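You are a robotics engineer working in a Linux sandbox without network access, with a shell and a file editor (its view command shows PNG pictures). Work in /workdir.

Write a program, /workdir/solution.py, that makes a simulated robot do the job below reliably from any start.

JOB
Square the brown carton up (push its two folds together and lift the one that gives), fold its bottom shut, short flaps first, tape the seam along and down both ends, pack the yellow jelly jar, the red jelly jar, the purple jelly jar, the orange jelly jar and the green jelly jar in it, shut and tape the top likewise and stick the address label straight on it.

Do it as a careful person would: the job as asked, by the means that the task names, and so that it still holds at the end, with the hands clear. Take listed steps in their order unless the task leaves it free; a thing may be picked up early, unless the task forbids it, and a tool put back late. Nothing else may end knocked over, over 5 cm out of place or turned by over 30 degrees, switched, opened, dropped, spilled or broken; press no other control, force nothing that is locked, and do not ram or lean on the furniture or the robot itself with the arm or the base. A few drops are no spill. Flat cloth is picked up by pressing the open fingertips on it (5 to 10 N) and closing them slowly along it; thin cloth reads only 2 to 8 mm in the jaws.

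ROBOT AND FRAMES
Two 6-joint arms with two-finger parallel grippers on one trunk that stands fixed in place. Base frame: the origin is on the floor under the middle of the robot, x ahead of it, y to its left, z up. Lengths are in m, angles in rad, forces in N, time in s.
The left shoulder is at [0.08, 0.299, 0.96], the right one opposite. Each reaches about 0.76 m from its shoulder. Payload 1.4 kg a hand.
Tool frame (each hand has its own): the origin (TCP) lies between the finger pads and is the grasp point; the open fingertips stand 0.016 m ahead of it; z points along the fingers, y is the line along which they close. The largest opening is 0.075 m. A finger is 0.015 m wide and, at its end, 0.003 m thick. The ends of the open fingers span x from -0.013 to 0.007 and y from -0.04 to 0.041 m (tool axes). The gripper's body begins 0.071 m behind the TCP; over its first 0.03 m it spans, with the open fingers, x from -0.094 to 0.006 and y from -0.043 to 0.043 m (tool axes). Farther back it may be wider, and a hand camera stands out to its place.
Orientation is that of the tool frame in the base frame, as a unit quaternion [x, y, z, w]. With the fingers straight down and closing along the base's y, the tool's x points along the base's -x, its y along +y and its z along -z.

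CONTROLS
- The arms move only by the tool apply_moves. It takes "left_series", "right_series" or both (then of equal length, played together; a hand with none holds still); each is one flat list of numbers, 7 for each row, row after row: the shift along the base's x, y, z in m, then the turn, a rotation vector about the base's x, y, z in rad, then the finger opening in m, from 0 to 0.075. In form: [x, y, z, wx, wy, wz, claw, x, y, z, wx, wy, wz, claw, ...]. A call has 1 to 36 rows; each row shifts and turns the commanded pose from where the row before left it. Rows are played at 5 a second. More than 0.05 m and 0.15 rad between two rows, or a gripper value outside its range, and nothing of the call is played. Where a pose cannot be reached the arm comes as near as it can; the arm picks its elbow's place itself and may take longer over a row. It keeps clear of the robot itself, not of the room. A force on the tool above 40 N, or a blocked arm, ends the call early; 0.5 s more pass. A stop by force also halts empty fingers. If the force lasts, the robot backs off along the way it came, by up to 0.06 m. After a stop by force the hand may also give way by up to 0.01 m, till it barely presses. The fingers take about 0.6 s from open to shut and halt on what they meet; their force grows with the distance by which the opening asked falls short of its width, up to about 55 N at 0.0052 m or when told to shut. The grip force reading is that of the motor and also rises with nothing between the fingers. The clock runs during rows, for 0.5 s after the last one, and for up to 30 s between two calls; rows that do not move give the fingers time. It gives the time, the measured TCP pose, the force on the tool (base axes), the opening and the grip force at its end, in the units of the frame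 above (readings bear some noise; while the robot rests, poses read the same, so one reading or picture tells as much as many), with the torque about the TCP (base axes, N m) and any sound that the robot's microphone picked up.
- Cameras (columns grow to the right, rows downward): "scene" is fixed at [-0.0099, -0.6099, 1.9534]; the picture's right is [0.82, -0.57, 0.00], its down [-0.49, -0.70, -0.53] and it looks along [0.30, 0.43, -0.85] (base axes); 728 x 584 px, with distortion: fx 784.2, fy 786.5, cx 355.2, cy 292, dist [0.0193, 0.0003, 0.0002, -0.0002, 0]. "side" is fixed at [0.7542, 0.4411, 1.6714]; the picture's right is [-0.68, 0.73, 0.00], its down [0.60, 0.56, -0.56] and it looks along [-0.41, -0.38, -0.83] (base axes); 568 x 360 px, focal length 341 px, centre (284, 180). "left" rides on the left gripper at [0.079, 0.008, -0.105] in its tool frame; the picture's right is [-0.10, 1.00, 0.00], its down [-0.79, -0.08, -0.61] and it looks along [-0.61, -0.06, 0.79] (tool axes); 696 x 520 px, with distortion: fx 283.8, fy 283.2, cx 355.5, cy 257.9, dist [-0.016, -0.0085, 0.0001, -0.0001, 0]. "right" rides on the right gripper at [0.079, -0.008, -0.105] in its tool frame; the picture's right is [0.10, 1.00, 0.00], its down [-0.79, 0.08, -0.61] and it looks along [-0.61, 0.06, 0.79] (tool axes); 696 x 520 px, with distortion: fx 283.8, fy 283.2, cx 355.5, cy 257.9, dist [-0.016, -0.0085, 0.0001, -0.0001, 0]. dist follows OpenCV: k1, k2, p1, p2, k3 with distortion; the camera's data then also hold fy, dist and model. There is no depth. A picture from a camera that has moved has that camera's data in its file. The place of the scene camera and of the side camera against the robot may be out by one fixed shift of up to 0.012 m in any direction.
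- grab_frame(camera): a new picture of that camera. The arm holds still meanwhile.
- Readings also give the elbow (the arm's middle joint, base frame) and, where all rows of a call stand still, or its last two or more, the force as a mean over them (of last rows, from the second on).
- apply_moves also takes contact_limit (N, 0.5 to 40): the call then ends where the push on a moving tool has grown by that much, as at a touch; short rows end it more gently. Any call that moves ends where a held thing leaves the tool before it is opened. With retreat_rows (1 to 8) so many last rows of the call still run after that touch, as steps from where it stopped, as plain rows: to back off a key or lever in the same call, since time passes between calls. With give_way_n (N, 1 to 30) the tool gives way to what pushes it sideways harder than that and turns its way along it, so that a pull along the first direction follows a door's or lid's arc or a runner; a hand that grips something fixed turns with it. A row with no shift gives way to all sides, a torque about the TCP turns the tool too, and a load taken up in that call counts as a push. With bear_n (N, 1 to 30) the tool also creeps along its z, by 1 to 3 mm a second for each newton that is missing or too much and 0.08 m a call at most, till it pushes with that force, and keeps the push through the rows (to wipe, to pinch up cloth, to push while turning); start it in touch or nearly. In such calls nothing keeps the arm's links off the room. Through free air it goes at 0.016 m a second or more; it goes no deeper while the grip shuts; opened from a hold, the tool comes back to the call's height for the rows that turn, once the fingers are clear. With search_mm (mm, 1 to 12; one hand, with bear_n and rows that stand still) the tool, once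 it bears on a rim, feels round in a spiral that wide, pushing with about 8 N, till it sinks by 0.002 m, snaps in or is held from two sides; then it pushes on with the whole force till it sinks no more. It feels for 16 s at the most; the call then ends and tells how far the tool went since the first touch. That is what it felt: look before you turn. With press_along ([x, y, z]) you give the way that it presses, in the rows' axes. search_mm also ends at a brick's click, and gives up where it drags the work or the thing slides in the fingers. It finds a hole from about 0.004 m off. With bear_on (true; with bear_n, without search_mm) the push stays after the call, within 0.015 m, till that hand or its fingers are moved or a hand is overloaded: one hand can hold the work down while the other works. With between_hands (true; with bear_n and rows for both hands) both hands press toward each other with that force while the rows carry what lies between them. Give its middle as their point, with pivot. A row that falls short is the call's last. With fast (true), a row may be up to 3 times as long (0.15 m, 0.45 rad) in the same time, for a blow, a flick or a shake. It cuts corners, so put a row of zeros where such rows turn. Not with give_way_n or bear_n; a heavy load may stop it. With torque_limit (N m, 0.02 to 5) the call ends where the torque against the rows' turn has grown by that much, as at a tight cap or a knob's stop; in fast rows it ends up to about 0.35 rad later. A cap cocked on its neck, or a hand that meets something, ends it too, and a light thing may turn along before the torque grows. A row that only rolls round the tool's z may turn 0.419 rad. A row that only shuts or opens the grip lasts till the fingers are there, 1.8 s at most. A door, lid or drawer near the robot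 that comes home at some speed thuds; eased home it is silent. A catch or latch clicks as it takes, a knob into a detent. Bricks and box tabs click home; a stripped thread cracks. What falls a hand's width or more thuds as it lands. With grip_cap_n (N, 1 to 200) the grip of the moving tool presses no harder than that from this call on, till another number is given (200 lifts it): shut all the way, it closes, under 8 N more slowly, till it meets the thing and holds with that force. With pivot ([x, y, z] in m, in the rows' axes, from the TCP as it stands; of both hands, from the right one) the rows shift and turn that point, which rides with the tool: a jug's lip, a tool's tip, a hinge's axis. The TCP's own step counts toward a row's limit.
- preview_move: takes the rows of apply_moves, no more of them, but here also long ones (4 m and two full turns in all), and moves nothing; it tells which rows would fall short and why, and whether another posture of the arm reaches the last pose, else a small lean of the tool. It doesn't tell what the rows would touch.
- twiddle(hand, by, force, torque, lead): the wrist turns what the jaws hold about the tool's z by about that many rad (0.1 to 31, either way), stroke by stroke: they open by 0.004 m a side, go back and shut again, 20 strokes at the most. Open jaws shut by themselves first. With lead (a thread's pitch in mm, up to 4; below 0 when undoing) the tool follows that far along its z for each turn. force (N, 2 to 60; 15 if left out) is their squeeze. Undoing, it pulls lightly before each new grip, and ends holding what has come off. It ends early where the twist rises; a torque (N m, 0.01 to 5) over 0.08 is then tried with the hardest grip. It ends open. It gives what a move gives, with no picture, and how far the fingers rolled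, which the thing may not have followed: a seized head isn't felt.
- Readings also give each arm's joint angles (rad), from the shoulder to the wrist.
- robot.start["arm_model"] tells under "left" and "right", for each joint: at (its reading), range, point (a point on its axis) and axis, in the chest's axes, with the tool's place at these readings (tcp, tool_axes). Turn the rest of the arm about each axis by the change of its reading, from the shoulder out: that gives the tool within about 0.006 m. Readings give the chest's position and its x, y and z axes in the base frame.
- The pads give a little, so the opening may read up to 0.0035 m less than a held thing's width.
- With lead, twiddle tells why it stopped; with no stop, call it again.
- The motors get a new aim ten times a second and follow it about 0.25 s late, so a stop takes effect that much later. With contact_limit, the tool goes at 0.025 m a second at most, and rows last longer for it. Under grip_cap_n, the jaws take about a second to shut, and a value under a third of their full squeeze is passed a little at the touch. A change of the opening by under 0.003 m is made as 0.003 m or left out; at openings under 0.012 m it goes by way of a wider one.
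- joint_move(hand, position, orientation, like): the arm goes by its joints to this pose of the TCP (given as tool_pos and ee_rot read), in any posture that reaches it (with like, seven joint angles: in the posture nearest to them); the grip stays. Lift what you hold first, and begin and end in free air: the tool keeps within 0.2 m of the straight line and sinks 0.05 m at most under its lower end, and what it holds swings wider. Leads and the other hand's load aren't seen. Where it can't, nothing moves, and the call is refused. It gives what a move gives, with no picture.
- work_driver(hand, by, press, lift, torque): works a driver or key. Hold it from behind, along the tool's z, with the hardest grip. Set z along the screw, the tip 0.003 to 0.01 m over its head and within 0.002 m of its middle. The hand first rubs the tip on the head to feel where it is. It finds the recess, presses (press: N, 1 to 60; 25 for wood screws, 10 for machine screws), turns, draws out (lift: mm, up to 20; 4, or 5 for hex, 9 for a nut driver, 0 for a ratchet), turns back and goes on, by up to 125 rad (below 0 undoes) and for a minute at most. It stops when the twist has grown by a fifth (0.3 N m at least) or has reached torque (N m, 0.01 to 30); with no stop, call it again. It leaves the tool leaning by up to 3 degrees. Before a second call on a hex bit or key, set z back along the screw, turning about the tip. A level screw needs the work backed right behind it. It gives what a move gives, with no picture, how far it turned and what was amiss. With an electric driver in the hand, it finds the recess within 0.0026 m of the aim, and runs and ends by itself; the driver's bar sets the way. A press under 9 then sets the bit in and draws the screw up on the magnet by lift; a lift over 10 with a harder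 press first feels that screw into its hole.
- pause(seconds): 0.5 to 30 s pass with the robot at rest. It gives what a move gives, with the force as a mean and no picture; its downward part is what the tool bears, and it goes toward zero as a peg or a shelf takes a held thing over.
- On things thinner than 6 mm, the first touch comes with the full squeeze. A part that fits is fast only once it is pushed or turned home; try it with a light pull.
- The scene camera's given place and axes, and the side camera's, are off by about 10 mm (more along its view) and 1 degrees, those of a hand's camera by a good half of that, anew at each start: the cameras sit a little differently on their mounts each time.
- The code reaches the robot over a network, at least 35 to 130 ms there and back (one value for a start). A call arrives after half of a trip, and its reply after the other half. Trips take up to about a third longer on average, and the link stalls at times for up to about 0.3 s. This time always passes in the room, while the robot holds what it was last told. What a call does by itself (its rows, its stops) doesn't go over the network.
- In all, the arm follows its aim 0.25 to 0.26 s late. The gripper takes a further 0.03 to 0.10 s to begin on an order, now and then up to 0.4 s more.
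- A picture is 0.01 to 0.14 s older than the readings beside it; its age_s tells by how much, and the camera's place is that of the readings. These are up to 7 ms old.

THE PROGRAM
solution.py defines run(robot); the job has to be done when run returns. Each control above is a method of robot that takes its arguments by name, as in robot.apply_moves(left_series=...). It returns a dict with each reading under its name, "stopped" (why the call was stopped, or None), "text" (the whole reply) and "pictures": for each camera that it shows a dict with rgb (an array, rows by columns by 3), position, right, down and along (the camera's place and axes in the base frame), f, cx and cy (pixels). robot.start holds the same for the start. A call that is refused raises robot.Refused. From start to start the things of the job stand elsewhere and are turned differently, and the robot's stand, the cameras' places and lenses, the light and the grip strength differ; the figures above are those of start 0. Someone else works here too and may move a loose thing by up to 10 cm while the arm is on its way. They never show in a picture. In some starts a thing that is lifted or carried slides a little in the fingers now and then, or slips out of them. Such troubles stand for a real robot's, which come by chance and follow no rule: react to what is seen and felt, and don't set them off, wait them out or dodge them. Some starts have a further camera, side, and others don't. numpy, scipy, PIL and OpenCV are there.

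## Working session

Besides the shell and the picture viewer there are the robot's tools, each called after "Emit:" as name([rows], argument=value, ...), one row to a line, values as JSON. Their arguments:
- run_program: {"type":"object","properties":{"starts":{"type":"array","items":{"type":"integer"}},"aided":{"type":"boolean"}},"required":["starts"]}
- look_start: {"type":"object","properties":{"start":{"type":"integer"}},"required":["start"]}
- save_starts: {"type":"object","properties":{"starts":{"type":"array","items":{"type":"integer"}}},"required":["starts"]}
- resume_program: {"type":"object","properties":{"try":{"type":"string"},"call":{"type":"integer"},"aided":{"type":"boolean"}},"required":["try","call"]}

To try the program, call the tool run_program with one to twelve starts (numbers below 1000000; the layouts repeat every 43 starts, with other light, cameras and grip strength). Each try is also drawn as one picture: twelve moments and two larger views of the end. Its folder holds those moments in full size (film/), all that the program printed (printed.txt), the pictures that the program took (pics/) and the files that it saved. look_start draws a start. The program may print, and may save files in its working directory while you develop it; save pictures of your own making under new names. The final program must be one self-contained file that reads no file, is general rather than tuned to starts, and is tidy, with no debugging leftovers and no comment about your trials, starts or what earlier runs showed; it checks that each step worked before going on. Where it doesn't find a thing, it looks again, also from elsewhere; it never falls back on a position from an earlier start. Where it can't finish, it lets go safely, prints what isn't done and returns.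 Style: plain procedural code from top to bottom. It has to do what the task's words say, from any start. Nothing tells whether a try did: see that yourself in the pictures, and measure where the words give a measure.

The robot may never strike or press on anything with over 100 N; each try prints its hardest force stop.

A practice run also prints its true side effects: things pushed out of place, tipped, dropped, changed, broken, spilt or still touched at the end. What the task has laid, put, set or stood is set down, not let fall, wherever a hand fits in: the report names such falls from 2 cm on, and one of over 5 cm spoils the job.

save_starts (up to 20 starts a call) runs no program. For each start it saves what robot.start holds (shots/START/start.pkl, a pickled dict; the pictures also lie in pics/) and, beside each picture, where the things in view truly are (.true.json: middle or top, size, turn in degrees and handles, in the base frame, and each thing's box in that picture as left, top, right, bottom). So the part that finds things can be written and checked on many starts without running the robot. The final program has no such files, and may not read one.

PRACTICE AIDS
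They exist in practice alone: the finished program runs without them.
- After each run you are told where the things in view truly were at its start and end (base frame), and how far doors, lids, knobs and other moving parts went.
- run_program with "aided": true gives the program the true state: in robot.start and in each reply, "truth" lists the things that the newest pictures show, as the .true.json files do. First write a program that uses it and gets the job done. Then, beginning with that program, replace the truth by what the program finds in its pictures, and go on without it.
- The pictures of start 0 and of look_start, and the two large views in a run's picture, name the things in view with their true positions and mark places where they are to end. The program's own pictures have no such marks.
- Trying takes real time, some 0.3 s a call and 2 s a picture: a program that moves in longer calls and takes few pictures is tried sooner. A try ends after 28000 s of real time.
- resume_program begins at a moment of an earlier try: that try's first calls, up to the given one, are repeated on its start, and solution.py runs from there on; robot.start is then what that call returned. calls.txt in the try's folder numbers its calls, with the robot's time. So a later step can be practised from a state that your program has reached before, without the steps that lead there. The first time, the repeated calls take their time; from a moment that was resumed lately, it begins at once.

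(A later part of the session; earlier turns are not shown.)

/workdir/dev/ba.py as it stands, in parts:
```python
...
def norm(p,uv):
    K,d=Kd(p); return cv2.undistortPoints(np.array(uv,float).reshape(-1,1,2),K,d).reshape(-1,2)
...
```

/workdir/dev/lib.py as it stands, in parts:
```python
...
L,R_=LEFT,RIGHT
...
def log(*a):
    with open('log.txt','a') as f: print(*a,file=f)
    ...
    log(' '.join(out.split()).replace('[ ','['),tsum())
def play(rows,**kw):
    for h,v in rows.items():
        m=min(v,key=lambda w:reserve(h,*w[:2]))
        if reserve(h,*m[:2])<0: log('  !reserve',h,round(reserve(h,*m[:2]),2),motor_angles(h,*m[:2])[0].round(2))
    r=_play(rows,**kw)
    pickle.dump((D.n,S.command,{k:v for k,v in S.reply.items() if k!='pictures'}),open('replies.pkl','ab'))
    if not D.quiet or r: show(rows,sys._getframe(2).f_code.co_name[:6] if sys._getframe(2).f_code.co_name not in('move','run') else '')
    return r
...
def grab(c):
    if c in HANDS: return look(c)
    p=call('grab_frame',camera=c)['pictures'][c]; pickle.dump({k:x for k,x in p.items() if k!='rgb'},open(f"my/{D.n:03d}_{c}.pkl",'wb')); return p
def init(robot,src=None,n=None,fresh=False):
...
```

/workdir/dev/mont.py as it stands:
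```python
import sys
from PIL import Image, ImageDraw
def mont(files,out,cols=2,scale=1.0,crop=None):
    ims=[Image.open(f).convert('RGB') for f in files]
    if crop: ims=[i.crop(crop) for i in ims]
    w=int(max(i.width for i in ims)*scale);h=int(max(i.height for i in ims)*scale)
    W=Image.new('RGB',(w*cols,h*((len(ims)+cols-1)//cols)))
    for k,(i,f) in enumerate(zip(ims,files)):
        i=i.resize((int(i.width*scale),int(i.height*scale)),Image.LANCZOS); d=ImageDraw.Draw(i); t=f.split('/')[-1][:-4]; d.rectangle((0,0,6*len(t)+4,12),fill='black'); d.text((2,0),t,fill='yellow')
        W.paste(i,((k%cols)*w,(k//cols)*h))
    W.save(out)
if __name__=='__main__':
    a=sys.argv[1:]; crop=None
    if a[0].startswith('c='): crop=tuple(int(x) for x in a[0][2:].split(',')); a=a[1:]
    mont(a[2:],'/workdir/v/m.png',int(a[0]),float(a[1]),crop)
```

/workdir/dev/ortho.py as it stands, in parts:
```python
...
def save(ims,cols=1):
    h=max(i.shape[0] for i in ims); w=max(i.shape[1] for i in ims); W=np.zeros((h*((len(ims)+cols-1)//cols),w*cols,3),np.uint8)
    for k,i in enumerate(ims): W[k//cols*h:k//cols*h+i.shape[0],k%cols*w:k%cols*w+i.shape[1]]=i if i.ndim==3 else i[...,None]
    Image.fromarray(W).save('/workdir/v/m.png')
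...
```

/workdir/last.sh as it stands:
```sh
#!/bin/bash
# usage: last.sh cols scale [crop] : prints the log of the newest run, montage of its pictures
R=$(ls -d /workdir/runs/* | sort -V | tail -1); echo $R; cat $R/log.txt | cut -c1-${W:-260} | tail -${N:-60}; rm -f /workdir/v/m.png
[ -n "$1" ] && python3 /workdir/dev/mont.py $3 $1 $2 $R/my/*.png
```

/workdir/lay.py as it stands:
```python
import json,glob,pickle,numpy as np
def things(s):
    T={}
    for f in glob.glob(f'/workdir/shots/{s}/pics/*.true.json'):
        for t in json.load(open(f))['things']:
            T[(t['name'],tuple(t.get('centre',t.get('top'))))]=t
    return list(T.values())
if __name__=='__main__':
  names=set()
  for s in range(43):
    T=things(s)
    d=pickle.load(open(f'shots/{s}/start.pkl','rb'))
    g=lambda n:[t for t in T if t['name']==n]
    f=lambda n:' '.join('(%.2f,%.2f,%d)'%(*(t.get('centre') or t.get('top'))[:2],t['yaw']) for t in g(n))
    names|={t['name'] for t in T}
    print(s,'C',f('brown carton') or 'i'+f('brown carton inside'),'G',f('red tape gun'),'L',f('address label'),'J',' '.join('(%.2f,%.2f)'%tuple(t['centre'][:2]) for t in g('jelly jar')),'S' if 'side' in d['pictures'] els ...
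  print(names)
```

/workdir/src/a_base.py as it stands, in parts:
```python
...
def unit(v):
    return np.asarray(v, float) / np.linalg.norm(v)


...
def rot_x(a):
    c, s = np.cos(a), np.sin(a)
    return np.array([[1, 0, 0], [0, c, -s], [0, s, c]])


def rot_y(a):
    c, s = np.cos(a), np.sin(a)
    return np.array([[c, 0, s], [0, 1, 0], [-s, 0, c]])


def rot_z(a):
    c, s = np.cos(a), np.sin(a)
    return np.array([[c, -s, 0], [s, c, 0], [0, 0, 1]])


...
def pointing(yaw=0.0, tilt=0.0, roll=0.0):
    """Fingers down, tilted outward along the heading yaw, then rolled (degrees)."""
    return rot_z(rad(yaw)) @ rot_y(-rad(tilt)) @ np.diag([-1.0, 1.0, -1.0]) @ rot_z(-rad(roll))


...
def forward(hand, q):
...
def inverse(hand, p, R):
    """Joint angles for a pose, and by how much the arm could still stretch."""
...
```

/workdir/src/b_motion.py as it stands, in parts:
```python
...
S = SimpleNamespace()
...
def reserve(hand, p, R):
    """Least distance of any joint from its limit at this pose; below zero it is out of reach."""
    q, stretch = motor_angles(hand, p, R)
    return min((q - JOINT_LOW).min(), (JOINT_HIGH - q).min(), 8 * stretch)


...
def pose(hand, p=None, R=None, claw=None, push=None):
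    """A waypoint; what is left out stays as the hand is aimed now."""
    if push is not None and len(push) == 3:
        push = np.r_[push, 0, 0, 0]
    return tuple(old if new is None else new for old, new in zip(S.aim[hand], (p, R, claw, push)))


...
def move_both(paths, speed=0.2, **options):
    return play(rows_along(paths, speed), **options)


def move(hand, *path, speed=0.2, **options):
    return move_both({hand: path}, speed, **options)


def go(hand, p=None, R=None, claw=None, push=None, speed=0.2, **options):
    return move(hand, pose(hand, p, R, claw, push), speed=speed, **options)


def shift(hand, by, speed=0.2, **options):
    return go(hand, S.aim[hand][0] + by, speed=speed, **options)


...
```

View /workdir/v/m.png

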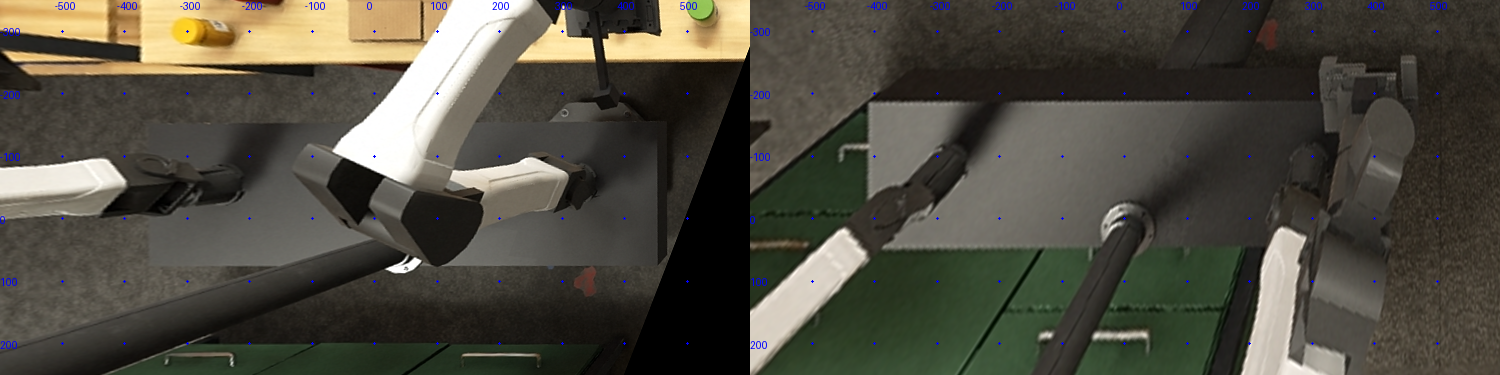

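```bash
cd /workdir && cat > dev/geo.py <<'EOF'
import sys; sys.path.insert(0,'/workdir/dev')
from lib import *
from scipy.spatial import cKDTree
from PIL import ImageDraw
if not hasattr(S,'errors'): S.errors={h:np.zeros(12) for h in HANDS}
def boxpts(lo,hi,step=0.012):
    g=[np.linspace(a,b,max(2,int(abs(b-a)/step)+1)) for a,b in zip(lo,hi)]
    P=np.stack(np.meshgrid(*g),-1).reshape(-1,3); return P[(np.isclose(P,lo)|np.isclose(P,hi)).any(1)]
def cyl(a,b,r,step=0.02):
    a,b=np.array(a,float),np.array(b,float); z=unit(b-a); x=unit(np.cross(z,[0.3,0.5,0.8])); y=np.cross(z,x); n=max(2,int(np.linalg.norm(b-a)/step)+1)
    t=np.linspace(0,2*np.pi,11)[:-1]; ring=np.cos(t)[:,None]*x+np.sin(t)[:,None]*y
    return np.vstack([c+r*ring for c in np.linspace(a,b,n)]+[a,b])
_F={}
def fingers(o):
    o=round(o,3)
    if o not in _F:
        P=[]
        for s in (-1,1):
            for t in np.linspace(0,1,9):
                z=0.016-0.058*t; x0=-0.007-0.083*t; w=0.003+0.028*t
                for x in np.linspace(x0,0.008,2+int(8*t)): P+=[(x,s*o/2,z),(x,s*(o/2+w),z)]
                P+=[(x0,s*(o+w)/2,z),(0.008,s*(o+w)/2,z)]
        _F[o]=np.array(P)
    return _F[o]
BODY=np.vstack([boxpts((-0.094,-0.045,-0.07),(0.006,0.045,-0.042)),cyl((-0.044,0,-0.07),(-0.044,0,-0.2),0.033),boxpts((0,-0.008,-0.118),(0.07,0.008,-0.105)),boxpts((0.065,-0.025,-0.13),(0.105,0.025,-0.095))])
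def hand_pts(p,R,o): return np.vstack([fingers(o),BODY])@R.T+p
def arm_pts(h,p,R):
    q=inverse(h,p,R)[0]; A=rot_z(q[0]); s=ARM_BASE[h]+A[:,0]*SHOULDER; A=A@rot_y(q[1]); e=s+A[:,2]*UPPER_ARM; A=A@rot_y(q[2]-np.pi/2); w=e+A@FOREARM; e2=e+A[:,2]*0.06
    B=A@rot_y(q[3]); c=w+B[:,0]*WRIST
    return np.vstack([cyl(s,e,0.035),cyl(e2,w,0.03),cyl(e,e2,0.04),cyl(w-B[:,1]*0.04,w+B[:,1]*0.04,0.033),cyl(c,c+B[:,2]*0.1,0.033),cyl(w+B[:,2]*0.06,c+B[:,2]*0.06,0.02)])
def allpts(h,p,R,o): return np.vstack([hand_pts(p,R,o),arm_pts(h,p,R)])
def body_gap(P):
    d=np.maximum(np.c_[P[:,0]-0.15,abs(P[:,1])-0.41,P[:,2]-0.86],0); return np.linalg.norm(d,axis=1).min()
def gap(P,Q): return cKDTree(P).query(Q)[0].min()
GUN=np.vstack([cyl((0,0,-0.026),(0,0,0.026),0.011,0.01),cyl((-0.104,0.056,-0.026),(-0.104,0.056,0.026),0.051),boxpts((-0.28,0.014,-0.012),(-0.16,0.034,0.022)),boxpts((-0.016,0.005,-0.026),(0.002,0.03,0.026)),[(a,b,-0.029) for a in np.linspace(-0.16,0,14) for b in (-a*0.09-0.006,-a*0.3+0.006)]])
def gun_pts(p,G): return GUN@G.T+p
# carton frame: u long, w across (front wall at -w), z from the rim that is worked on (up = out of the opening)
def plates(short=(0,0),long=(0,0),theta=90,below=0.101):
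    out={}; c,s=np.cos(rad(theta)),np.sin(rad(theta)); e=vec(-c,s,0)
    for k,sg in enumerate((-1,1)):
        m=vec(sg*0.11,0,0); n=sg*vec(s,c,0); a=rad(short[k]); f=np.cos(a)*EZ-np.sin(a)*n
        out['ws%d'%k]=(m+n*0.00175-EZ*below/2,e*0.075,EZ*below/2); out['s%d'%k]=(m+n*0.00175-EZ*0.004+f*0.038,e*0.072,f*0.038)
        m=e*0.075*sg; n=sg*EY; a=rad(long[k]); f=np.cos(a)*EZ-np.sin(a)*n
        out['wl%d'%k]=(m+n*0.00175-EZ*below/2,EX*0.11,EZ*below/2); out['l%d'%k]=(m+n*0.00175+f*0.038,EX*0.107,f*0.038)
    return out
def place(pl,c,yaw): A=rot_z(rad(yaw)); return {k:(c+A@m,A@a,A@b) for k,(m,a,b) in pl.items()}
def plate_gap(P,pl):
    m,a,b=pl; la,lb=np.linalg.norm(a),np.linalg.norm(b); X=(P-m)@np.column_stack([a/la,b/lb,np.cross(a/la,b/lb)])
    return np.linalg.norm(np.maximum(abs(X)-[la,lb,0.00175],0),axis=1).min()
def draw(scenes,sc=900):
    rows=[]
    for clouds,pls in scenes:
        ims=[]
        for ax,c in (((-EY,-EX),(0,-0.33)),((-EY,-EZ),(0,-0.97)),((EX,-EZ),(0.36,-0.97))):
            im=Image.new('RGB',(560,440),'white'); d=ImageDraw.Draw(im); f=lambda P:(np.array(P)@np.array(ax).T-c)*sc+[280,220]
            d.line([tuple(x) for x in f([(0.3,-0.6,T),(0.3,0.6,T),(0.7,0.6,T)])],'green'); d.line([tuple(x) for x in f([(0.15,-0.41,0.8),(0.15,-0.41,0.86),(0.15,0.41,0.86),(0,0.41,0.86)])],'gray')
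            for m,a,b in pls.values(): d.polygon([tuple(x) for x in f([m+a+b,m+a-b,m-a-b,m-a+b])],outline='brown')
            for P,col in zip(clouds,('blue','red','orange')):
                for x,y in f(P): d.rectangle((x,y,x+1,y+1),fill=col)
            ims.append(np.array(im))
        rows.append(np.hstack(ims))
    Image.fromarray(np.vstack(rows)).save('/workdir/v/m.png')
EOF
cat > /tmp/q.py <<'EOF'
import sys; sys.path.insert(0,'/workdir/dev')
from geo import *
def ok(h,p,R): return min(reserve(h,p,R),10*(body_gap(allpts(h,p,R,0.01))-0.015))
for h in HANDS:
  for psi in (0,20,40,55):
    for roll in (90,-90):
        G=pointing(-SIDE[h]*psi,90,roll)
        a=[ok(h,vec(0.335,-0.02+SIDE[h]*0.03,T+0.11),rot_y(rad(p))@G) for p in (0,10,20,30,40,50)]
        b=[ok(h,vec(x,y,T+0.236),rot_y(rad(90))@G) for x,y in ((0.44,0),(0.48,0),(0.48,SIDE[h]*0.06),(0.52,SIDE[h]*0.06))]
        print(h,psi,roll,np.round(a,2),np.round(b,2))
EOF
python3 /tmp/q.py | head -16
```

```text
left 0 90 [-0.5  -0.15 -0.13 -0.27 -0.33 -0.35] [-0.1  -0.28 -0.14 -0.28]
left 0 -90 [-0.16 -0.15  0.02  0.33  0.6   0.69] [-0.29 -0.51 -0.27 -0.49]
left 20 90 [-0.68 -0.33  0.02  0.04 -0.05 -0.11] [-0.03  0.02  0.14  0.06]
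left 20 -90 [-0.39 -0.15  0.03  0.32  0.6   0.74] [ 0.07 -0.16 -0.01 -0.22]
left 40 90 [-0.69 -0.46 -0.19  0.11  0.09  0.02] [-0.01  0.03  0.19  0.21]
left 40 -90 [-0.61 -0.33 -0.    0.32  0.4   0.49] [0.47 0.21 0.34 0.07]
left 55 90 [-0.59 -0.42 -0.22 -0.02  0.12  0.04] [-0.08 -0.03  0.17  0.2 ]
left 55 -90 [-0.7  -0.49 -0.24  0.05  0.31  0.38] [0.7  0.51 0.58 0.29]
right 0 90 [-0.31 -0.15  0.02  0.33  0.6   0.72] [-0.29 -0.51 -0.27 -0.49]
right 0 -90 [-0.68 -0.15 -0.05 -0.18 -0.24 -0.27] [-0.1  -0.28 -0.14 -0.28]
right 20 90 [-0.56 -0.15  0.02  0.33  0.49  0.6 ] [ 0.07 -0.16 -0.01 -0.22]
right 20 -90 [-0.86 -0.53 -0.1   0.11  0.03 -0.02] [-0.03  0.02  0.14  0.06]
right 40 90 [-0.79 -0.52 -0.16  0.21  0.28  0.37] [0.47 0.21 0.34 0.07]
right 40 -90 [-0.83 -0.6  -0.31  0.03  0.16  0.1 ] [-0.01  0.03  0.19  0.21]
right 55 90 [-0.88 -0.67 -0.38 -0.05  0.2   0.28] [0.7  0.51 0.58 0.29]
right 55 -90 [-0.68 -0.5  -0.28 -0.05  0.19  0.13] [-0.08 -0.03  0.17  0.2 ]
```

```bash
cd /workdir && cat > /tmp/q.py <<'EOF'
import sys; sys.path.insert(0,'/workdir'); sys.path.insert(0,'/workdir/dev')
from lay import *
from PIL import Image,ImageDraw
W=Image.new('RGB',(6*290,8*150),'white'); d=ImageDraw.Draw(W); sc=215
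for s in range(43):
    o=np.array([(s%6)*290+145,(s//6)*150+140]); f=lambda p:tuple(o+np.array([-p[1],-(p[0]-0.2)])*sc)
    d.text(tuple(o+[-140,-135]),str(s),fill='black'); d.line([f((0.28,.65)),f((0.28,-.65))],'gray'); d.line([f((0.26,0)),f((0.30,0))],'gray')
    c=f((0.43,0)); d.ellipse((c[0]-.135*sc,c[1]-.135*sc,c[0]+.135*sc,c[1]+.135*sc),outline='cyan')
    def rect(c,sz,yaw,col,off=(0,0)):
        a=np.radians(yaw); A=np.array([[np.cos(a),-np.sin(a)],[np.sin(a),np.cos(a)]])
        d.polygon([f(np.array(c[:2])+A@(np.array(off)+np.array(k)*np.array(sz[:2])/2)) for k in ((1,1),(1,-1),(-1,-1),(-1,1))],outline=col)
    for t in things(s):
        n=t['name']
        if n=='brown carton': rect(t['centre'],(0.37,0.254),t['yaw'],'brown',(0.075,0))
        elif n=='brown carton inside': rect(t['top'],(0.37,0.254),t['yaw'],'orange',(0.075,0.045))
        elif 'size' in t and 'carton' not in n: rect(t['centre'],t['size'],t['yaw'],{'jelly jar':'green','red tape gun':'red','address label':'blue','label feeder':'blue'}.get(n,'gray'))
W.save('/workdir/v/m.png')
EOF
python3 /tmp/q.py
```

```text
(no output)
```

View /workdir/v/m.png

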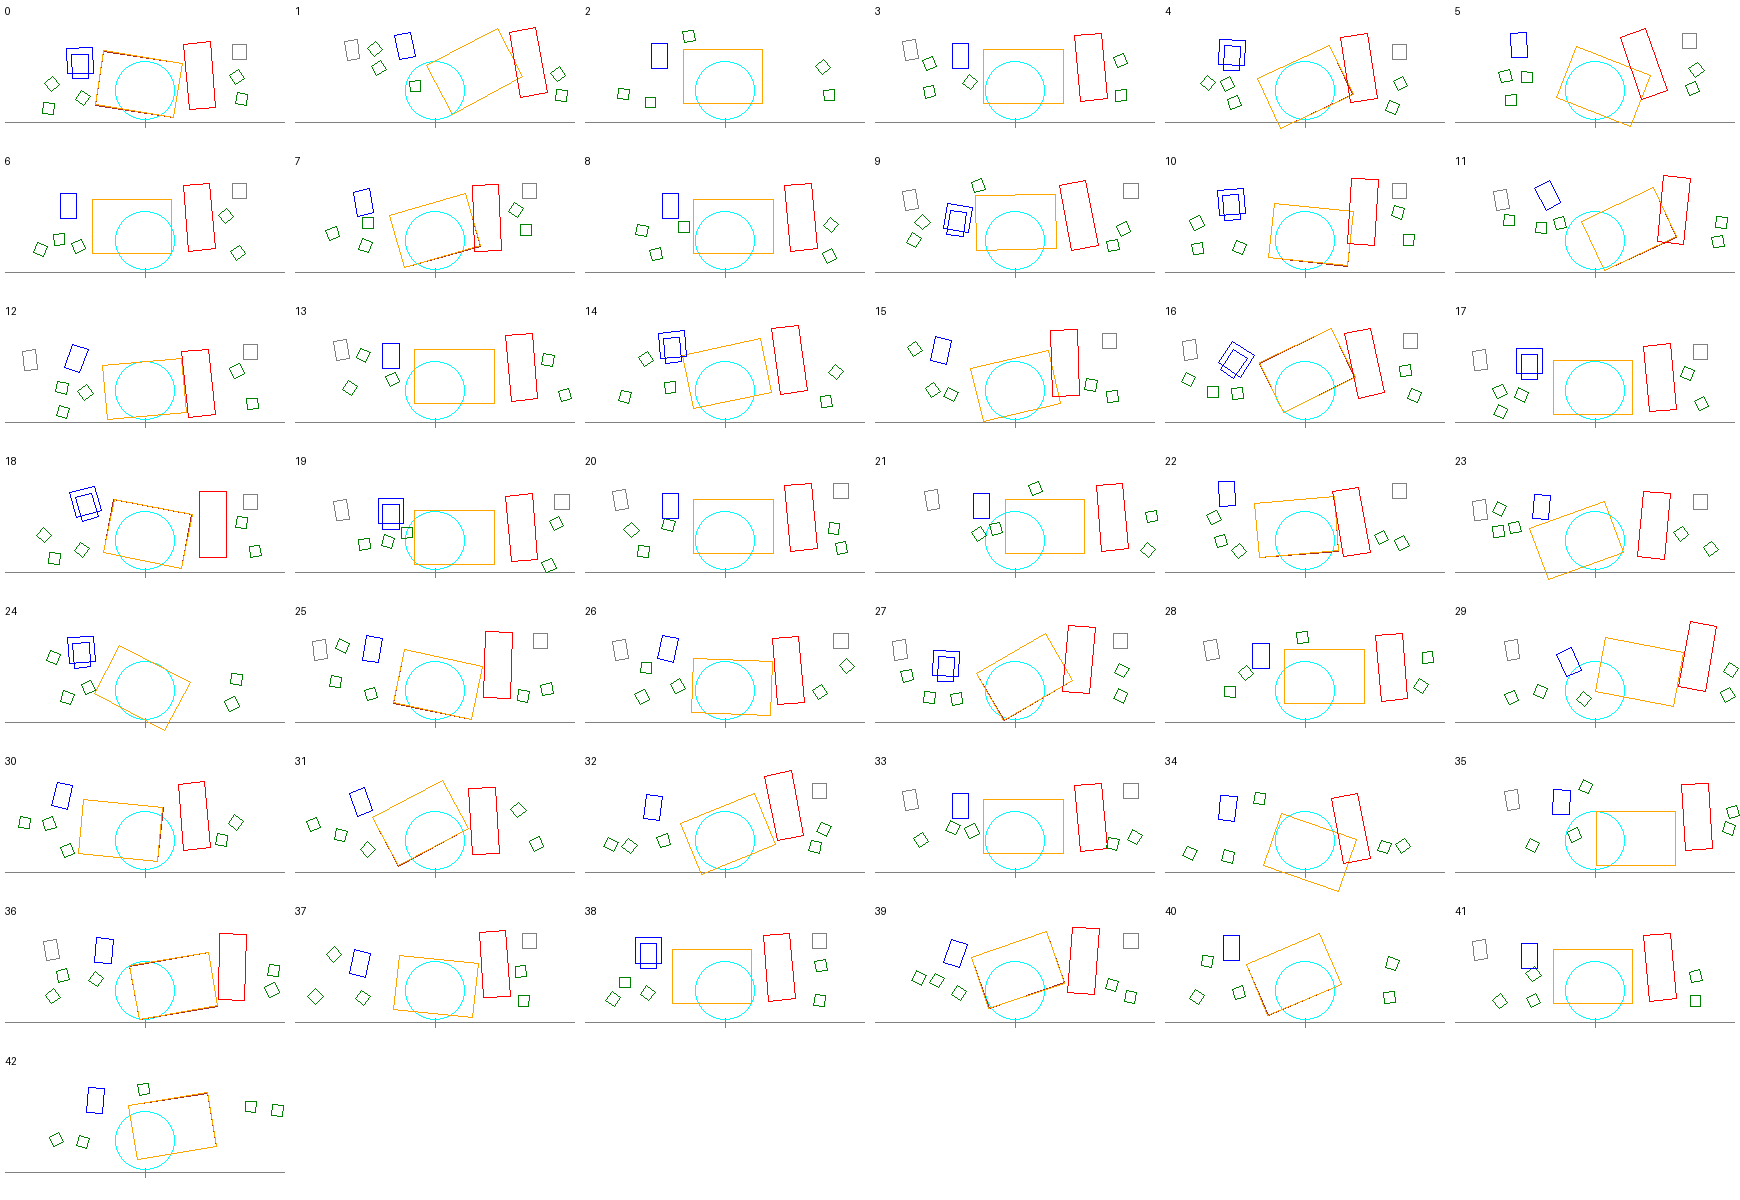

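```bash
cd /workdir && sed -i 's/e=vec(-c,s,0)/e=vec(c,s,0)/; s/n=sg\*vec(s,c,0)/n=sg*vec(s,-c,0)/' dev/geo.py && cat > /tmp/q.py <<'EOF'
import sys; sys.path.insert(0,'/workdir/dev')
from geo import *
def ok(h,p,R): return min(reserve(h,p,R),10*(body_gap(allpts(h,p,R,0.01))-0.015))
h=R_
for psi in (10,25,40):
    G=pointing(psi,90,90)
    a=[ok(h,vec(0.335,0.0,T+0.11),rot_y(rad(p))@G) for p in (20,30,40)]
    b=[ok(h,vec(cx,0,T+0.24)+rot_z(rad(yaw))@vec(0.075,-u,0),rot_z(rad(yaw))@rot_y(rad(90))@G) for cx in (0.41,0.455) for yaw in (-40,-20) for u in (-0.05,0.0)]
    print(h,psi,np.round(a,2),np.round(b,2))
# left hand two-finger hold
for yaw in (-40,-20,0):
  for tilt in (15,25,35,45):
    print(yaw,tilt,[round(ok(L,tip(vec(cx,0,T+z)+rot_z(rad(yaw))@vec(0,-u,0),pointing(yaw,tilt,0)),pointing(yaw,tilt,0)),2) for cx in (0.41,0.455) for u,z in ((0,0.1),(0,0.177),(-0.1,0.245),(0,0.27))])
EOF
python3 /tmp/q.py | sed 's/np.float64//g'
```

```text
right 10 [0.02 0.32 0.6 ] [-0.43 -0.14 -0.55 -0.26 -0.71 -0.37 -0.81 -0.53]
right 25 [0.02 0.33 0.6 ] [ 0.02  0.35 -0.15  0.12 -0.25  0.07 -0.43 -0.16]
right 40 [0.02 0.33 0.44] [ 0.51  0.73  0.27  0.52  0.23  0.55 -0.02  0.23]
-40 15 [(0.62), (0.39), (0.05), (-0.12), (0.36), (0.14), (-0.22), (-0.23)]
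-40 25 [(0.66), (0.69), (0.37), (0.33), (0.63), (0.49), (0.1), (0.1)]
-40 35 [(0.7), (0.74), (0.71), (0.67), (0.66), (0.69), (0.44), (0.45)]
-40 45 [(0.72), (0.78), (0.78), (0.8), (0.69), (0.73), (0.73), (0.75)]
-20 15 [(0.61), (0.38), (0.23), (-0.17), (0.35), (0.13), (-0.01), (-0.23)]
-20 25 [(0.66), (0.68), (0.54), (0.29), (0.63), (0.46), (0.35), (0.08)]
-20 35 [(0.69), (0.73), (0.78), (0.61), (0.66), (0.69), (0.69), (0.41)]
-20 45 [(0.7), (0.76), (0.83), (0.79), (0.68), (0.73), (0.78), (0.74)]
0 15 [(0.58), (0.35), (0.28), (-0.22), (0.32), (0.1), (0.17), (-0.26)]
0 25 [(0.65), (0.6), (0.51), (0.2), (0.6), (0.38), (0.47), (-0.06)]
0 35 [(0.67), (0.7), (0.74), (0.46), (0.64), (0.66), (0.73), (0.27)]
0 45 [(0.68), (0.73), (0.84), (0.72), (0.66), (0.7), (0.8), (0.56)]
```

```bash
cd /workdir && python3 - <<'EOF'
s=open('/workdir/src/b_motion.py').read()
s=s.replace('''def play(rows''','''def swing(hand, goal, start=None):
    """Waypoints that take the arm to a pose by turning each joint evenly."""
    q0, q1 = (inverse(hand, *w[:2])[0] for w in (start or S.aim[hand], goal))
    return [(*forward(hand, q), *goal[2:]) for q in np.linspace(q0, q1, 1 + max(1, int(abs(q1 - q0).max() / 0.25)))[1:]]


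def play(rows''')
open('/workdir/src/b_motion.py','w').write(s)
EOF
cat > solution.py <<'EOF'
import sys; sys.path.insert(0,'/workdir/dev')
from lib import *
@main
def run(robot):
    init(robot,'030',27)
    G=pointing(40,90,90); R=rot_y(rad(30))@G; p=vec(0.337,-0.04,T+0.1115)
    go(L,vec(0.29,0.12,0.80))
    move_both({L:swing(L,pose(L,vec(0.33,0.25,0.98),pointing(-40,35,0),0.075)),R_:swing(R_,pose(R_,p-R[:,2]*0.05,R,0.05))})
    go(R_,p,speed=0.08); grab(R_)
    move(R_,pose(R_,p+vec(0,0,0.01),claw=0.0),pose(R_,p+vec(0,0,0.025),claw=0.0),speed=0.03); grab('side')
    path=[]
    for k,(a,x,z) in enumerate(((35,0.38,0.235),(50,0.41,0.27),(70,0.45,0.28),(90,0.48,0.27))):
        path.append(pose(R_,vec(x,-0.04,T+z),rot_z(rad(-10*k))@rot_y(rad(a))@G))
    move(R_,*path,speed=0.1); grab('side')
    A=rot_z(rad(-40)); c=vec(0.43,0,T)
    go(R_,c+A@vec(0.077,-0.019,0.245),A@rot_y(rad(90))@G,speed=0.08)
    go(R_,c+A@vec(0.077,-0.019,0.232),speed=0.03); grab('side'); grab('scene'); grab(L)
    log([t for t in S.reply['truth'] if 'carton' in t['name'] and 'now' not in t])
EOF
```

```text
(no output)
```

Emit:
resume_program(try="runs/030_start17", call=27, aided=true)

```text
start 17: the program ran to its end; ended at 57 s after 13 calls; force stops 0; side effects: none; picture: runs/031_start17/film.png
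truly, at the start (base frame, m): brown carton middle [0.445, 0.085, 0.742], turned -90.0 degrees; jelly jar middle [0.331, 0.439, 0.772], turned 65.0 degrees; brown carton inside top [0.4, 0.085, 0.818], turned -90.0 degrees; jelly jar middle [0.409, 0.342, 0.772], turned -115.0 degrees; jelly jar middle [0.426, 0.441, 0.772], turned -154.0 degrees; jelly jar middle [0.51, -0.43, 0.772], turned -110.0 degrees; jelly jar middle [0.369, -0.496, 0.772], turned 27.0 degrees; address label middle [0.54, 0.305, 0.815], turned -90.0 degrees; red tape gun middle [0.489, -0.303, 0.769], turned 5.0 degrees; parcel twine middle [0.61, -0.49, 0.778], turned -90.0 degrees; brown carton right bottom flap middle [0.36, -0.1, 0.744], turned to -0.0 degrees (shut 90.0, open 0.0); gift tag box middle [0.57, 0.535, 0.755], turned -82.0 degrees; brown carton right wall middle [0.445, -0.1, 0.744], turned to 2.0 degrees (shut 90.0, open 0.0); brown carton back bottom flap middle [0.356, -0.065, 0.751], turned to 0.0 degrees (shut 90.0, open 0.0); brown carton back wall middle [0.445, -0.065, 0.751], turned to 178.0 degrees (shut 90.0, open 0.0); label feeder middle [0.566, 0.305, 0.777], turned -90.0 degrees
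truly, at the end (base frame, m): brown carton middle [0.528, 0.121, 0.742], turned -110.0 degrees; jelly jar middle [0.331, 0.439, 0.772], turned 65.0 degrees; brown carton inside top [0.486, 0.136, 0.818], turned -110.0 degrees; jelly jar middle [0.409, 0.342, 0.772], turned -115.0 degrees; jelly jar middle [0.426, 0.441, 0.772], turned -154.0 degrees; jelly jar middle [0.51, -0.43, 0.772], turned -110.0 degrees; jelly jar middle [0.369, -0.496, 0.772], turned 27.0 degrees; address label middle [0.54, 0.305, 0.815], turned -90.0 degrees; brown carton back wall middle [0.489, 0.014, 0.843], turned to 139.7 degrees (shut 90.0, open 0.0); brown carton back top flap middle [0.572, -0.017, 0.843], turned to 0.0 degrees (shut 90.0, open 0.0); brown carton back bottom flap middle [0.405, 0.044, 0.844], turned to -1.3 degrees (shut 90.0, open 0.0); brown carton right wall middle [0.47, -0.037, 0.791], turned to 40.3 degrees (shut 90.0, open 0.0); brown carton right top flap middle [0.55, -0.066, 0.791], turned to -0.0 degrees (shut 90.0, open 0.0); brown carton right bottom flap middle [0.391, -0.008, 0.791], turned to 1.0 degrees (shut 90.0, open 0.0); brown carton left bottom flap middle [0.466, 0.201, 0.794], turned to -0.2 degrees (shut 90.0, open 0.0); brown carton front bottom flap middle [0.444, 0.151, 0.742], turned to 0.0 degrees (shut 90.0, open 0.0)
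truly, parts that move: brown carton right bottom flap turns from 90 (shut) to 0 (open) degrees: -0 at the start, -2.7 to 2.7 on the way, 1 at the end; brown carton right wall turns from 90 (shut) to 0 (open) degrees: 2 at the start, 2 to 113.9 on the way, 40.3 at the end; brown carton back bottom flap turns from 90 (shut) to 0 (open) degrees: 0 at the start, -1.3 to 0 on the way, -1.3 at the end; brown carton back wall turns from 90 (shut) to 0 (open) degrees: 178 at the start, 66.1 to 178 on the way, 139.7 at the end; brown carton front bottom flap turns from 90 (shut) to 0 (open) degrees: 2.8 at the start, -0.1 to 2.8 on the way, 0 at the end; brown carton left bottom flap turns from 90 (shut) to 0 (open) degrees: -0 at the start, -0.2 to -0 on the way, -0.2 at the end; brown carton left wall turns from 90 (shut) to 0 (open) degrees: 53.3 at the start, 44.9 to 113.9 on the way, 48.5 at the end; brown carton front top flap turns from 90 (shut) to 0 (open) degrees: -0 at the start, -0 to -0 on the way, 0 at the end
```

```bash
cd /workdir && ./last.sh 3 0.75
```

```text
/workdir/runs/031_start17
#28 [40] L[0.29 0.116 0.798] e[0 -4 -2] r1 F[0 -2 -1] o0 g41 C[0.445 0.085 0.742] y-90 t0 bb:-0 bw:135 fb:-0 lb:-0 lw:45 rb:-2 rw:45
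#29 [45] L[0.332 0.249 0.977] e[2 -1 -3] r1 F[0 0 -1] o75 g0 R[0.304 -0.072 0.863] e[1 0 -2] r1 F[0 0 -4] o50 g0 C[0.468 0.102 0.742] y-105 t0 bb:-0 bt:0 bw:132 lb:-0 lw:48 rb:0 rt:-0 rw:48
#30 [46] R[0.332 -0.041 0.841] e[-5 -1 -5] r1 F[-1 0 0] o50 g0 C[0.48 0.109 0.742] y-105 t0 bb:-0 bt:0 bw:131 fb:0 lb:-0 rb:1 rt:-0 rw:49
#32 [48] R[0.335 -0.039 0.868] e[-2 1 -3] r1 F[1 0 -3] o0 g43 C[0.528 0.121 0.742] y-110 t0 bb:-1 bt:0 bw:140 fb:0 lb:-0 rb:1 rt:-0 rw:40
#34 [53] R[0.477 -0.038 1.003] e[-3 2 -1] r0 F[0 0 1] o0 g43 C[0.528 0.121 0.742] y-110 t0 bb:-1 bt:0 bw:140 fb:0 lb:-0 rb:1 rt:-0 rw:40
#36 [55] R[0.476 -0.06 0.977] e[-1 4 -3] r1 F[3 3 1] o0 g43 C[0.528 0.121 0.742] y-110 t0 bb:-1 bt:0 bw:140 fb:0 lb:-0 rb:1 rt:-0 rw:40
#37 [56] R[0.475 -0.06 0.965] e[-2 4 -1] r1 F[1 1 1] o0 g43 C[0.528 0.121 0.742] y-110 t0 bb:-1 bt:0 bw:140 fb:0 lb:-0 rb:1 rt:-0 rw:40
[{'name': 'brown carton', 'centre': [0.528, 0.121, 0.742], 'size': [0.22, 0.101, 0.004], 'yaw': -110.0, 'tilt': 0, 'foot_top_z': [0.74, 0.743]}, {'name': 'brown carton inside', 'top': [0.486, 0.136, 0.818], 'size': [0.208, 0.138], 'yaw': -110.0}]
```

View /workdir/v/m.png

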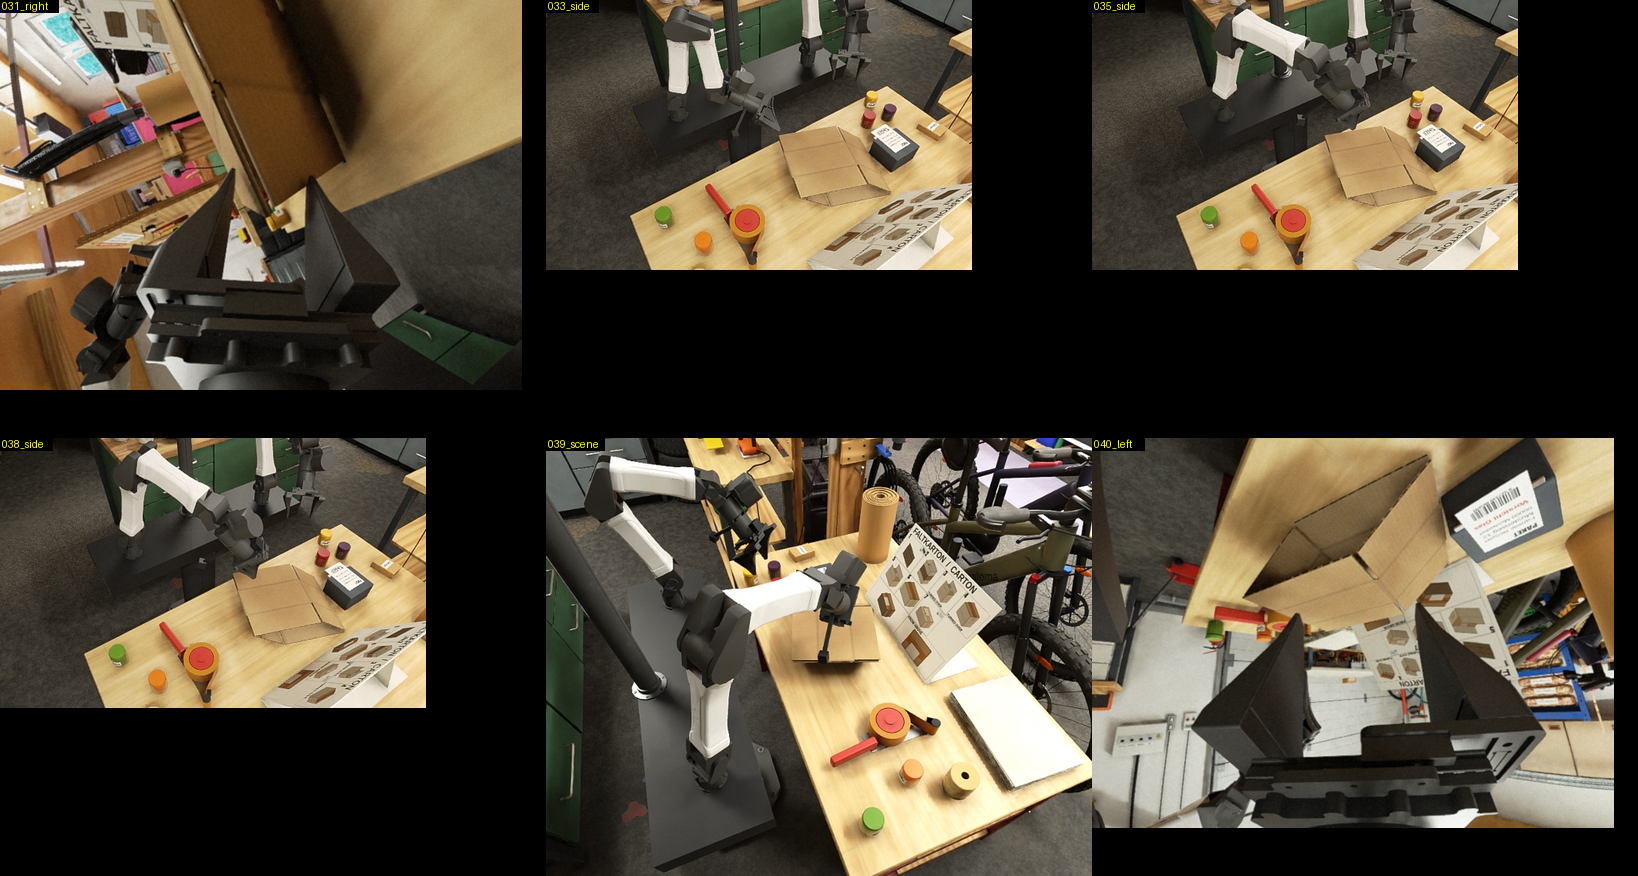

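```bash
cd /workdir && python3 - <<'EOF'
s=open('solution.py').read()
s=s.replace("""    go(L,vec(0.29,0.12,0.80))
""","""    move_both({L:[pose(L,vec(0.285,0.07,0.775)),pose(L,vec(0.26,0.15,0.82)),pose(L,vec(0.27,0.28,0.93))],R_:[pose(R_,vec(0.29,-0.25,0.93))]})
""").replace("R_:swing(R_,pose(R_,p-R[:,2]*0.05,R,0.05))})","R_:swing(R_,pose(R_,vec(0.28,-0.16,0.91),R,0.05))}); go(R_,p-R[:,2]*0.05)")
open('solution.py','w').write(s)
EOF
```

```text
(no output)
```

Emit:
resume_program(try="runs/030_start17", call=27, aided=true)

```text
start 17: the program ran to its end; ended at 60 s after 14 calls; force stops 0; side effects: pc carton back bottom is still touched; picture: runs/032_start17/film.png
truly, at the start (base frame, m): brown carton middle [0.445, 0.085, 0.742], turned -90.0 degrees; jelly jar middle [0.331, 0.439, 0.772], turned 65.0 degrees; brown carton inside top [0.4, 0.085, 0.818], turned -90.0 degrees; jelly jar middle [0.409, 0.342, 0.772], turned -115.0 degrees; jelly jar middle [0.426, 0.441, 0.772], turned -154.0 degrees; jelly jar middle [0.51, -0.43, 0.772], turned -110.0 degrees; jelly jar middle [0.369, -0.496, 0.772], turned 27.0 degrees; address label middle [0.54, 0.305, 0.815], turned -90.0 degrees; red tape gun middle [0.489, -0.303, 0.769], turned 5.0 degrees; parcel twine middle [0.61, -0.49, 0.778], turned -90.0 degrees; brown carton right bottom flap middle [0.36, -0.1, 0.744], turned to -0.0 degrees (shut 90.0, open 0.0); gift tag box middle [0.57, 0.535, 0.755], turned -82.0 degrees; brown carton right wall middle [0.445, -0.1, 0.744], turned to 2.0 degrees (shut 90.0, open 0.0); brown carton back bottom flap middle [0.356, -0.065, 0.751], turned to 0.0 degrees (shut 90.0, open 0.0); brown carton back wall middle [0.445, -0.065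, 0.751], turned to 178.0 degrees (shut 90.0, open 0.0); label feeder middle [0.566, 0.305, 0.777], turned -90.0 degrees
truly, at the end (base frame, m): brown carton middle [0.453, 0.102, 0.867], turned -132.0 degrees; jelly jar middle [0.331, 0.439, 0.772], turned 65.0 degrees; jelly jar middle [0.409, 0.342, 0.772], turned -115.0 degrees; jelly jar middle [0.426, 0.441, 0.772], turned -154.0 degrees; jelly jar middle [0.51, -0.43, 0.772], turned -110.0 degrees; jelly jar middle [0.369, -0.496, 0.772], turned 27.0 degrees; address label middle [0.54, 0.305, 0.815], turned -90.0 degrees; brown carton back bottom flap middle [0.482, -0.048, 0.955], turned to -0.1 degrees (shut 90.0, open 0.0); brown carton right bottom flap middle [0.391, -0.055, 0.951], turned to -1.5 degrees (shut 90.0, open 0.0); brown carton back wall middle [0.482, -0.048, 0.867], turned to 127.8 degrees (shut 90.0, open 0.0); brown carton right wall middle [0.392, -0.055, 0.866], turned to 52.2 degrees (shut 90.0, open 0.0); brown carton front bottom flap middle [0.453, 0.102, 0.956], turned to 0.1 degrees (shut 90.0, open 0.0); brown carton left bottom flap middle [0.543, 0.109, 0.952], turned to -0.0 degrees (shut 90.0, open 0.0); brown carton back top flap middle [0.482, -0.048, 0.778], turned to 0.0 degrees (shut 90.0, open 0.0); brown carton right top flap middle [0.393, -0.055, 0.782], turned to 1.3 degrees (shut 90.0, open 0.0); brown carton left wall middle [0.543, 0.109, 0.867], turned to 52.2 degrees (shut 90.0, open 0.0)
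truly, parts that move: brown carton right bottom flap turns from 90 (shut) to 0 (open) degrees: -0 at the start, -1.5 to -0 on the way, -1.5 at the end; brown carton right wall turns from 90 (shut) to 0 (open) degrees: 2 at the start, 2 to 52.2 on the way, 52.2 at the end; brown carton back bottom flap turns from 90 (shut) to 0 (open) degrees: 0 at the start, -13.9 to 0 on the way, -0.1 at the end; brown carton back wall turns from 90 (shut) to 0 (open) degrees: 178 at the start, 127.8 to 178 on the way, 127.8 at the end; brown carton front bottom flap turns from 90 (shut) to 0 (open) degrees: -0 at the start, -0 to 0.1 on the way, 0.1 at the end; brown carton left bottom flap turns from 90 (shut) to 0 (open) degrees: -0 at the start, -0 to -0 on the way, -0 at the end; brown carton left wall turns from 90 (shut) to 0 (open) degrees: 44.9 at the start, 44.9 to 52.2 on the way, 52.2 at the end; brown carton front top flap turns from 90 (shut) to 0 (open) degrees: 0 at the start, 0 to 0 on the way, 0 at the end
```

```bash
cd /workdir && ./last.sh 3 0.7
```

```text
/workdir/runs/032_start17
#28 [42] L[0.271 0.278 0.931] e[1 -2 1] r1 F[0 -1 2] o0 g41 R[0.29 -0.247 0.928] e[0 3 -2] r1 F[0 1 -1] o0 g41 C[0.445 0.085 0.742] y-90 t0 bb:-0 bw:135 fb:-0 lb:-0 lw:45 rb:-2 rw:45
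  !reserve right -0.1 [ 0.64 -0.93  3.15 -0.18  0.07 -1.19]
#29 [47] L[0.331 0.249 0.979] e[1 -1 -1] r1 F[-1 -1 -1] o75 g0 R[0.292 -0.149 0.95 ] e[12 11 40] r5 F[2 0 1] o50 g0 C[0.445 0.085 0.742] y-90 t0 bb:-0 bw:135 fb:-0 lb:-0 lt:0 lw:45 rb:-2 rw:45
  !reserve right -0.09 [ 0.78 -0.44  3.14 -0.67 -0.06 -1.13]
#30 [48] R[0.303 -0.076 0.862] e[-1 -4 -3] r1 F[0 -1 1] o50 g0 C[0.445 0.085 0.742] y-90 t0 bb:-0 bw:135 fb:-0 lb:-0 lw:45 rb:-2 rt:-0 rw:45
#31 [49] R[0.333 -0.041 0.84 ] e[-4 -1 -6] r1 F[-2 -2 4] o50 g0 C[0.445 0.085 0.742] y-90 t0 bb:-0 bt:0 bw:135 fb:-0 lb:-0 rb:-2 rt:-0 rw:45
#33 [52] R[0.338 -0.04 0.872] e[1 0 1] r1 F[0 1 -2] o3 g56 C[0.435 0.109 0.77] y-94 t14 bb:-14 bt:-0 bw:157 fb:0 lb:-0 rb:-2 rt:1 rw:23
#35 [56] R[0.479 -0.039 1.004] e[-1 1 -1] r1 F[-3 -2 -2] o3 g56 C[0.442 0.11 0.867] y-123 t81 bb:-8 bt:-0 bw:130 fb:0 lb:-0 rb:-2 rt:1 rw:50
#37 [58] R[0.477 -0.057 0.983] e[1 7 4] r2 F[2 2 2] o2 g56 C[0.452 0.103 0.867] y-132 t90 bb:-0 bt:-0 bw:128 fb:0 lb:-0 rb:-2 rt:1 rw:52
#38 [59] R[0.477 -0.058 0.982] e[0 6 16] r2 F[2 0 6] o3 g56 C[0.453 0.102 0.867] y-132 t90 bb:-0 bt:0 bw:128 fb:0 lb:-0 rb:-2 rt:1 rw:52
[{'name': 'brown carton', 'centre': [0.453, 0.102, 0.867], 'size': [0.22, 0.101, 0.004], 'yaw': -132.0, 'tilt': 90, 'foot_top_z': [0.816, 0.917]}, {'name': 'brown carton inside', 'top': [0.51, 0.051, 0.911], 'size': [0.208, 0.138], 'yaw': -132.0}]
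```

View /workdir/v/m.png

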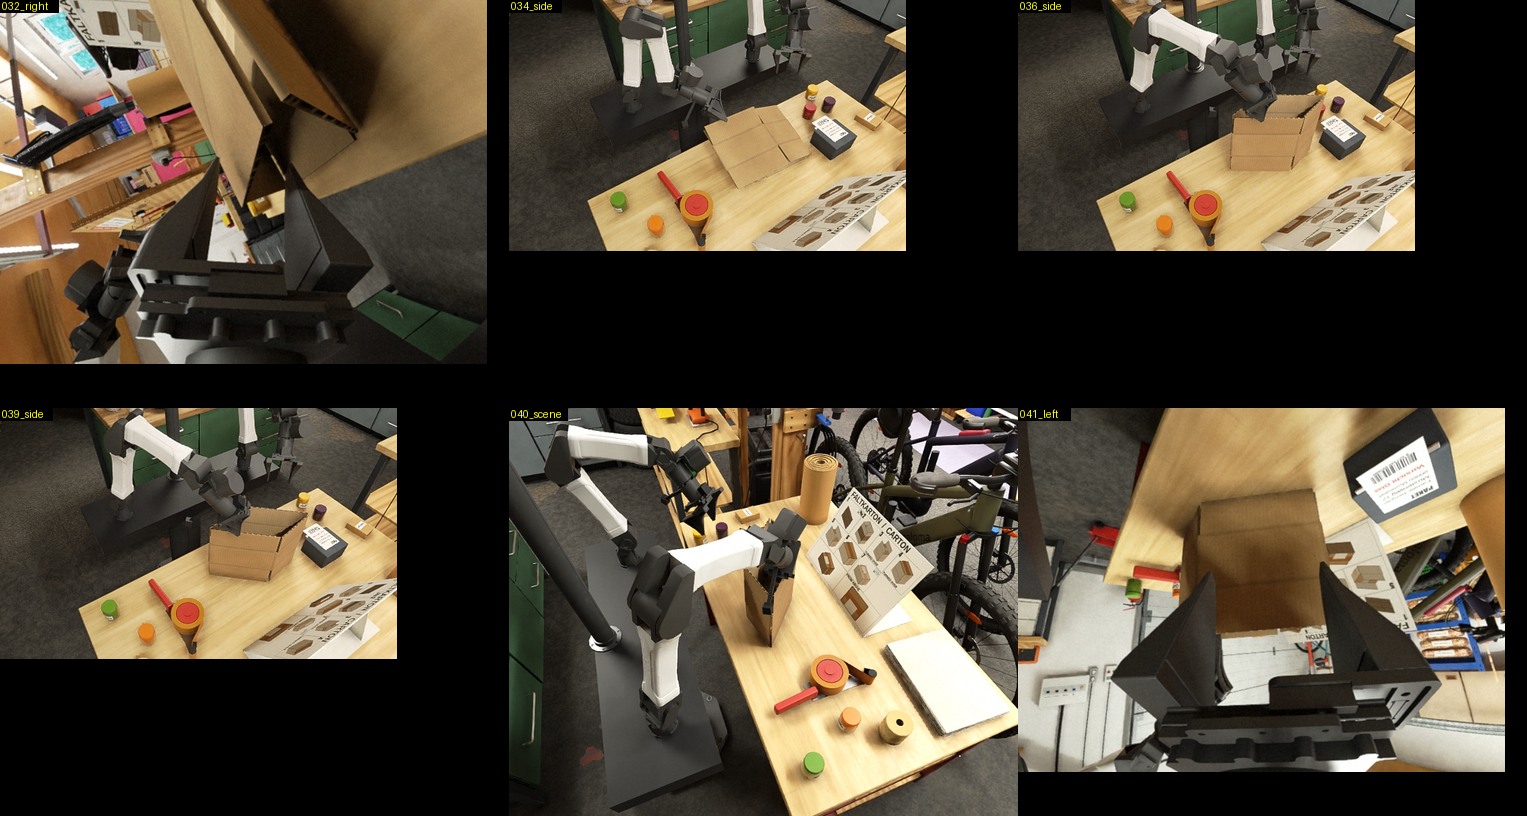

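```bash
cd /workdir
cat >> dev/lib.py <<'EOF'
def cf(u,w,z): return S.c+S.A@vec(u,w,z)
def cR(heading,tilt,roll=0,lean=0): return S.A@rot_z(rad(90+heading))@rot_x(rad(lean))@pointing(0,tilt,roll)
def tp(h,u,w,z,R,claw=None,push=None): return pose(h,cf(u,w,z)-R@TIP,R,claw,push)
EOF
cat > solution.py <<'EOF'
import sys; sys.path.insert(0,'/workdir/dev')
from lib import *
@main
def run(robot):
    init(robot,'032',38)
    S.c=vec(0.425,0.003,T+0.177); S.A=rot_z(rad(-132))
    R=cR(0,35,0,-30); log(R[:,2]@S.A)
    def sq(th,s=0.115,off=0.004): a=rad(th); return tp(L,-0.11-s*np.cos(a)-off*np.sin(a),0.075-s*np.sin(a)+off*np.cos(a),0.02,R,0.0)
    move(L,*swing(L,sq(52,off=0.04)))
    for th in (55,70,85,95): move(L,sq(th),speed=0.05)
    grab('side')
    for b,r in ((20,0.04),(40,0.05),(60,0.055),(75,0.06),(90,0.06),(105,0.06)):
        a=rad(b); move(L,tp(L,-0.11+r*np.sin(a)-0.004*np.cos(a),-0.035,-0.004+r*np.cos(a)+0.004*np.sin(a),cR(0,35,0,-30+b/5)),speed=0.05)
    grab('side'); grab(L); grab(R_)
    shift(L,vec(0,0,0.02),speed=0.03); shift(L,vec(0,0,0.02),speed=0.03); shift(L,vec(0,0.03,0.06),speed=0.05); grab('side')
EOF
```

```text
(no output)
```

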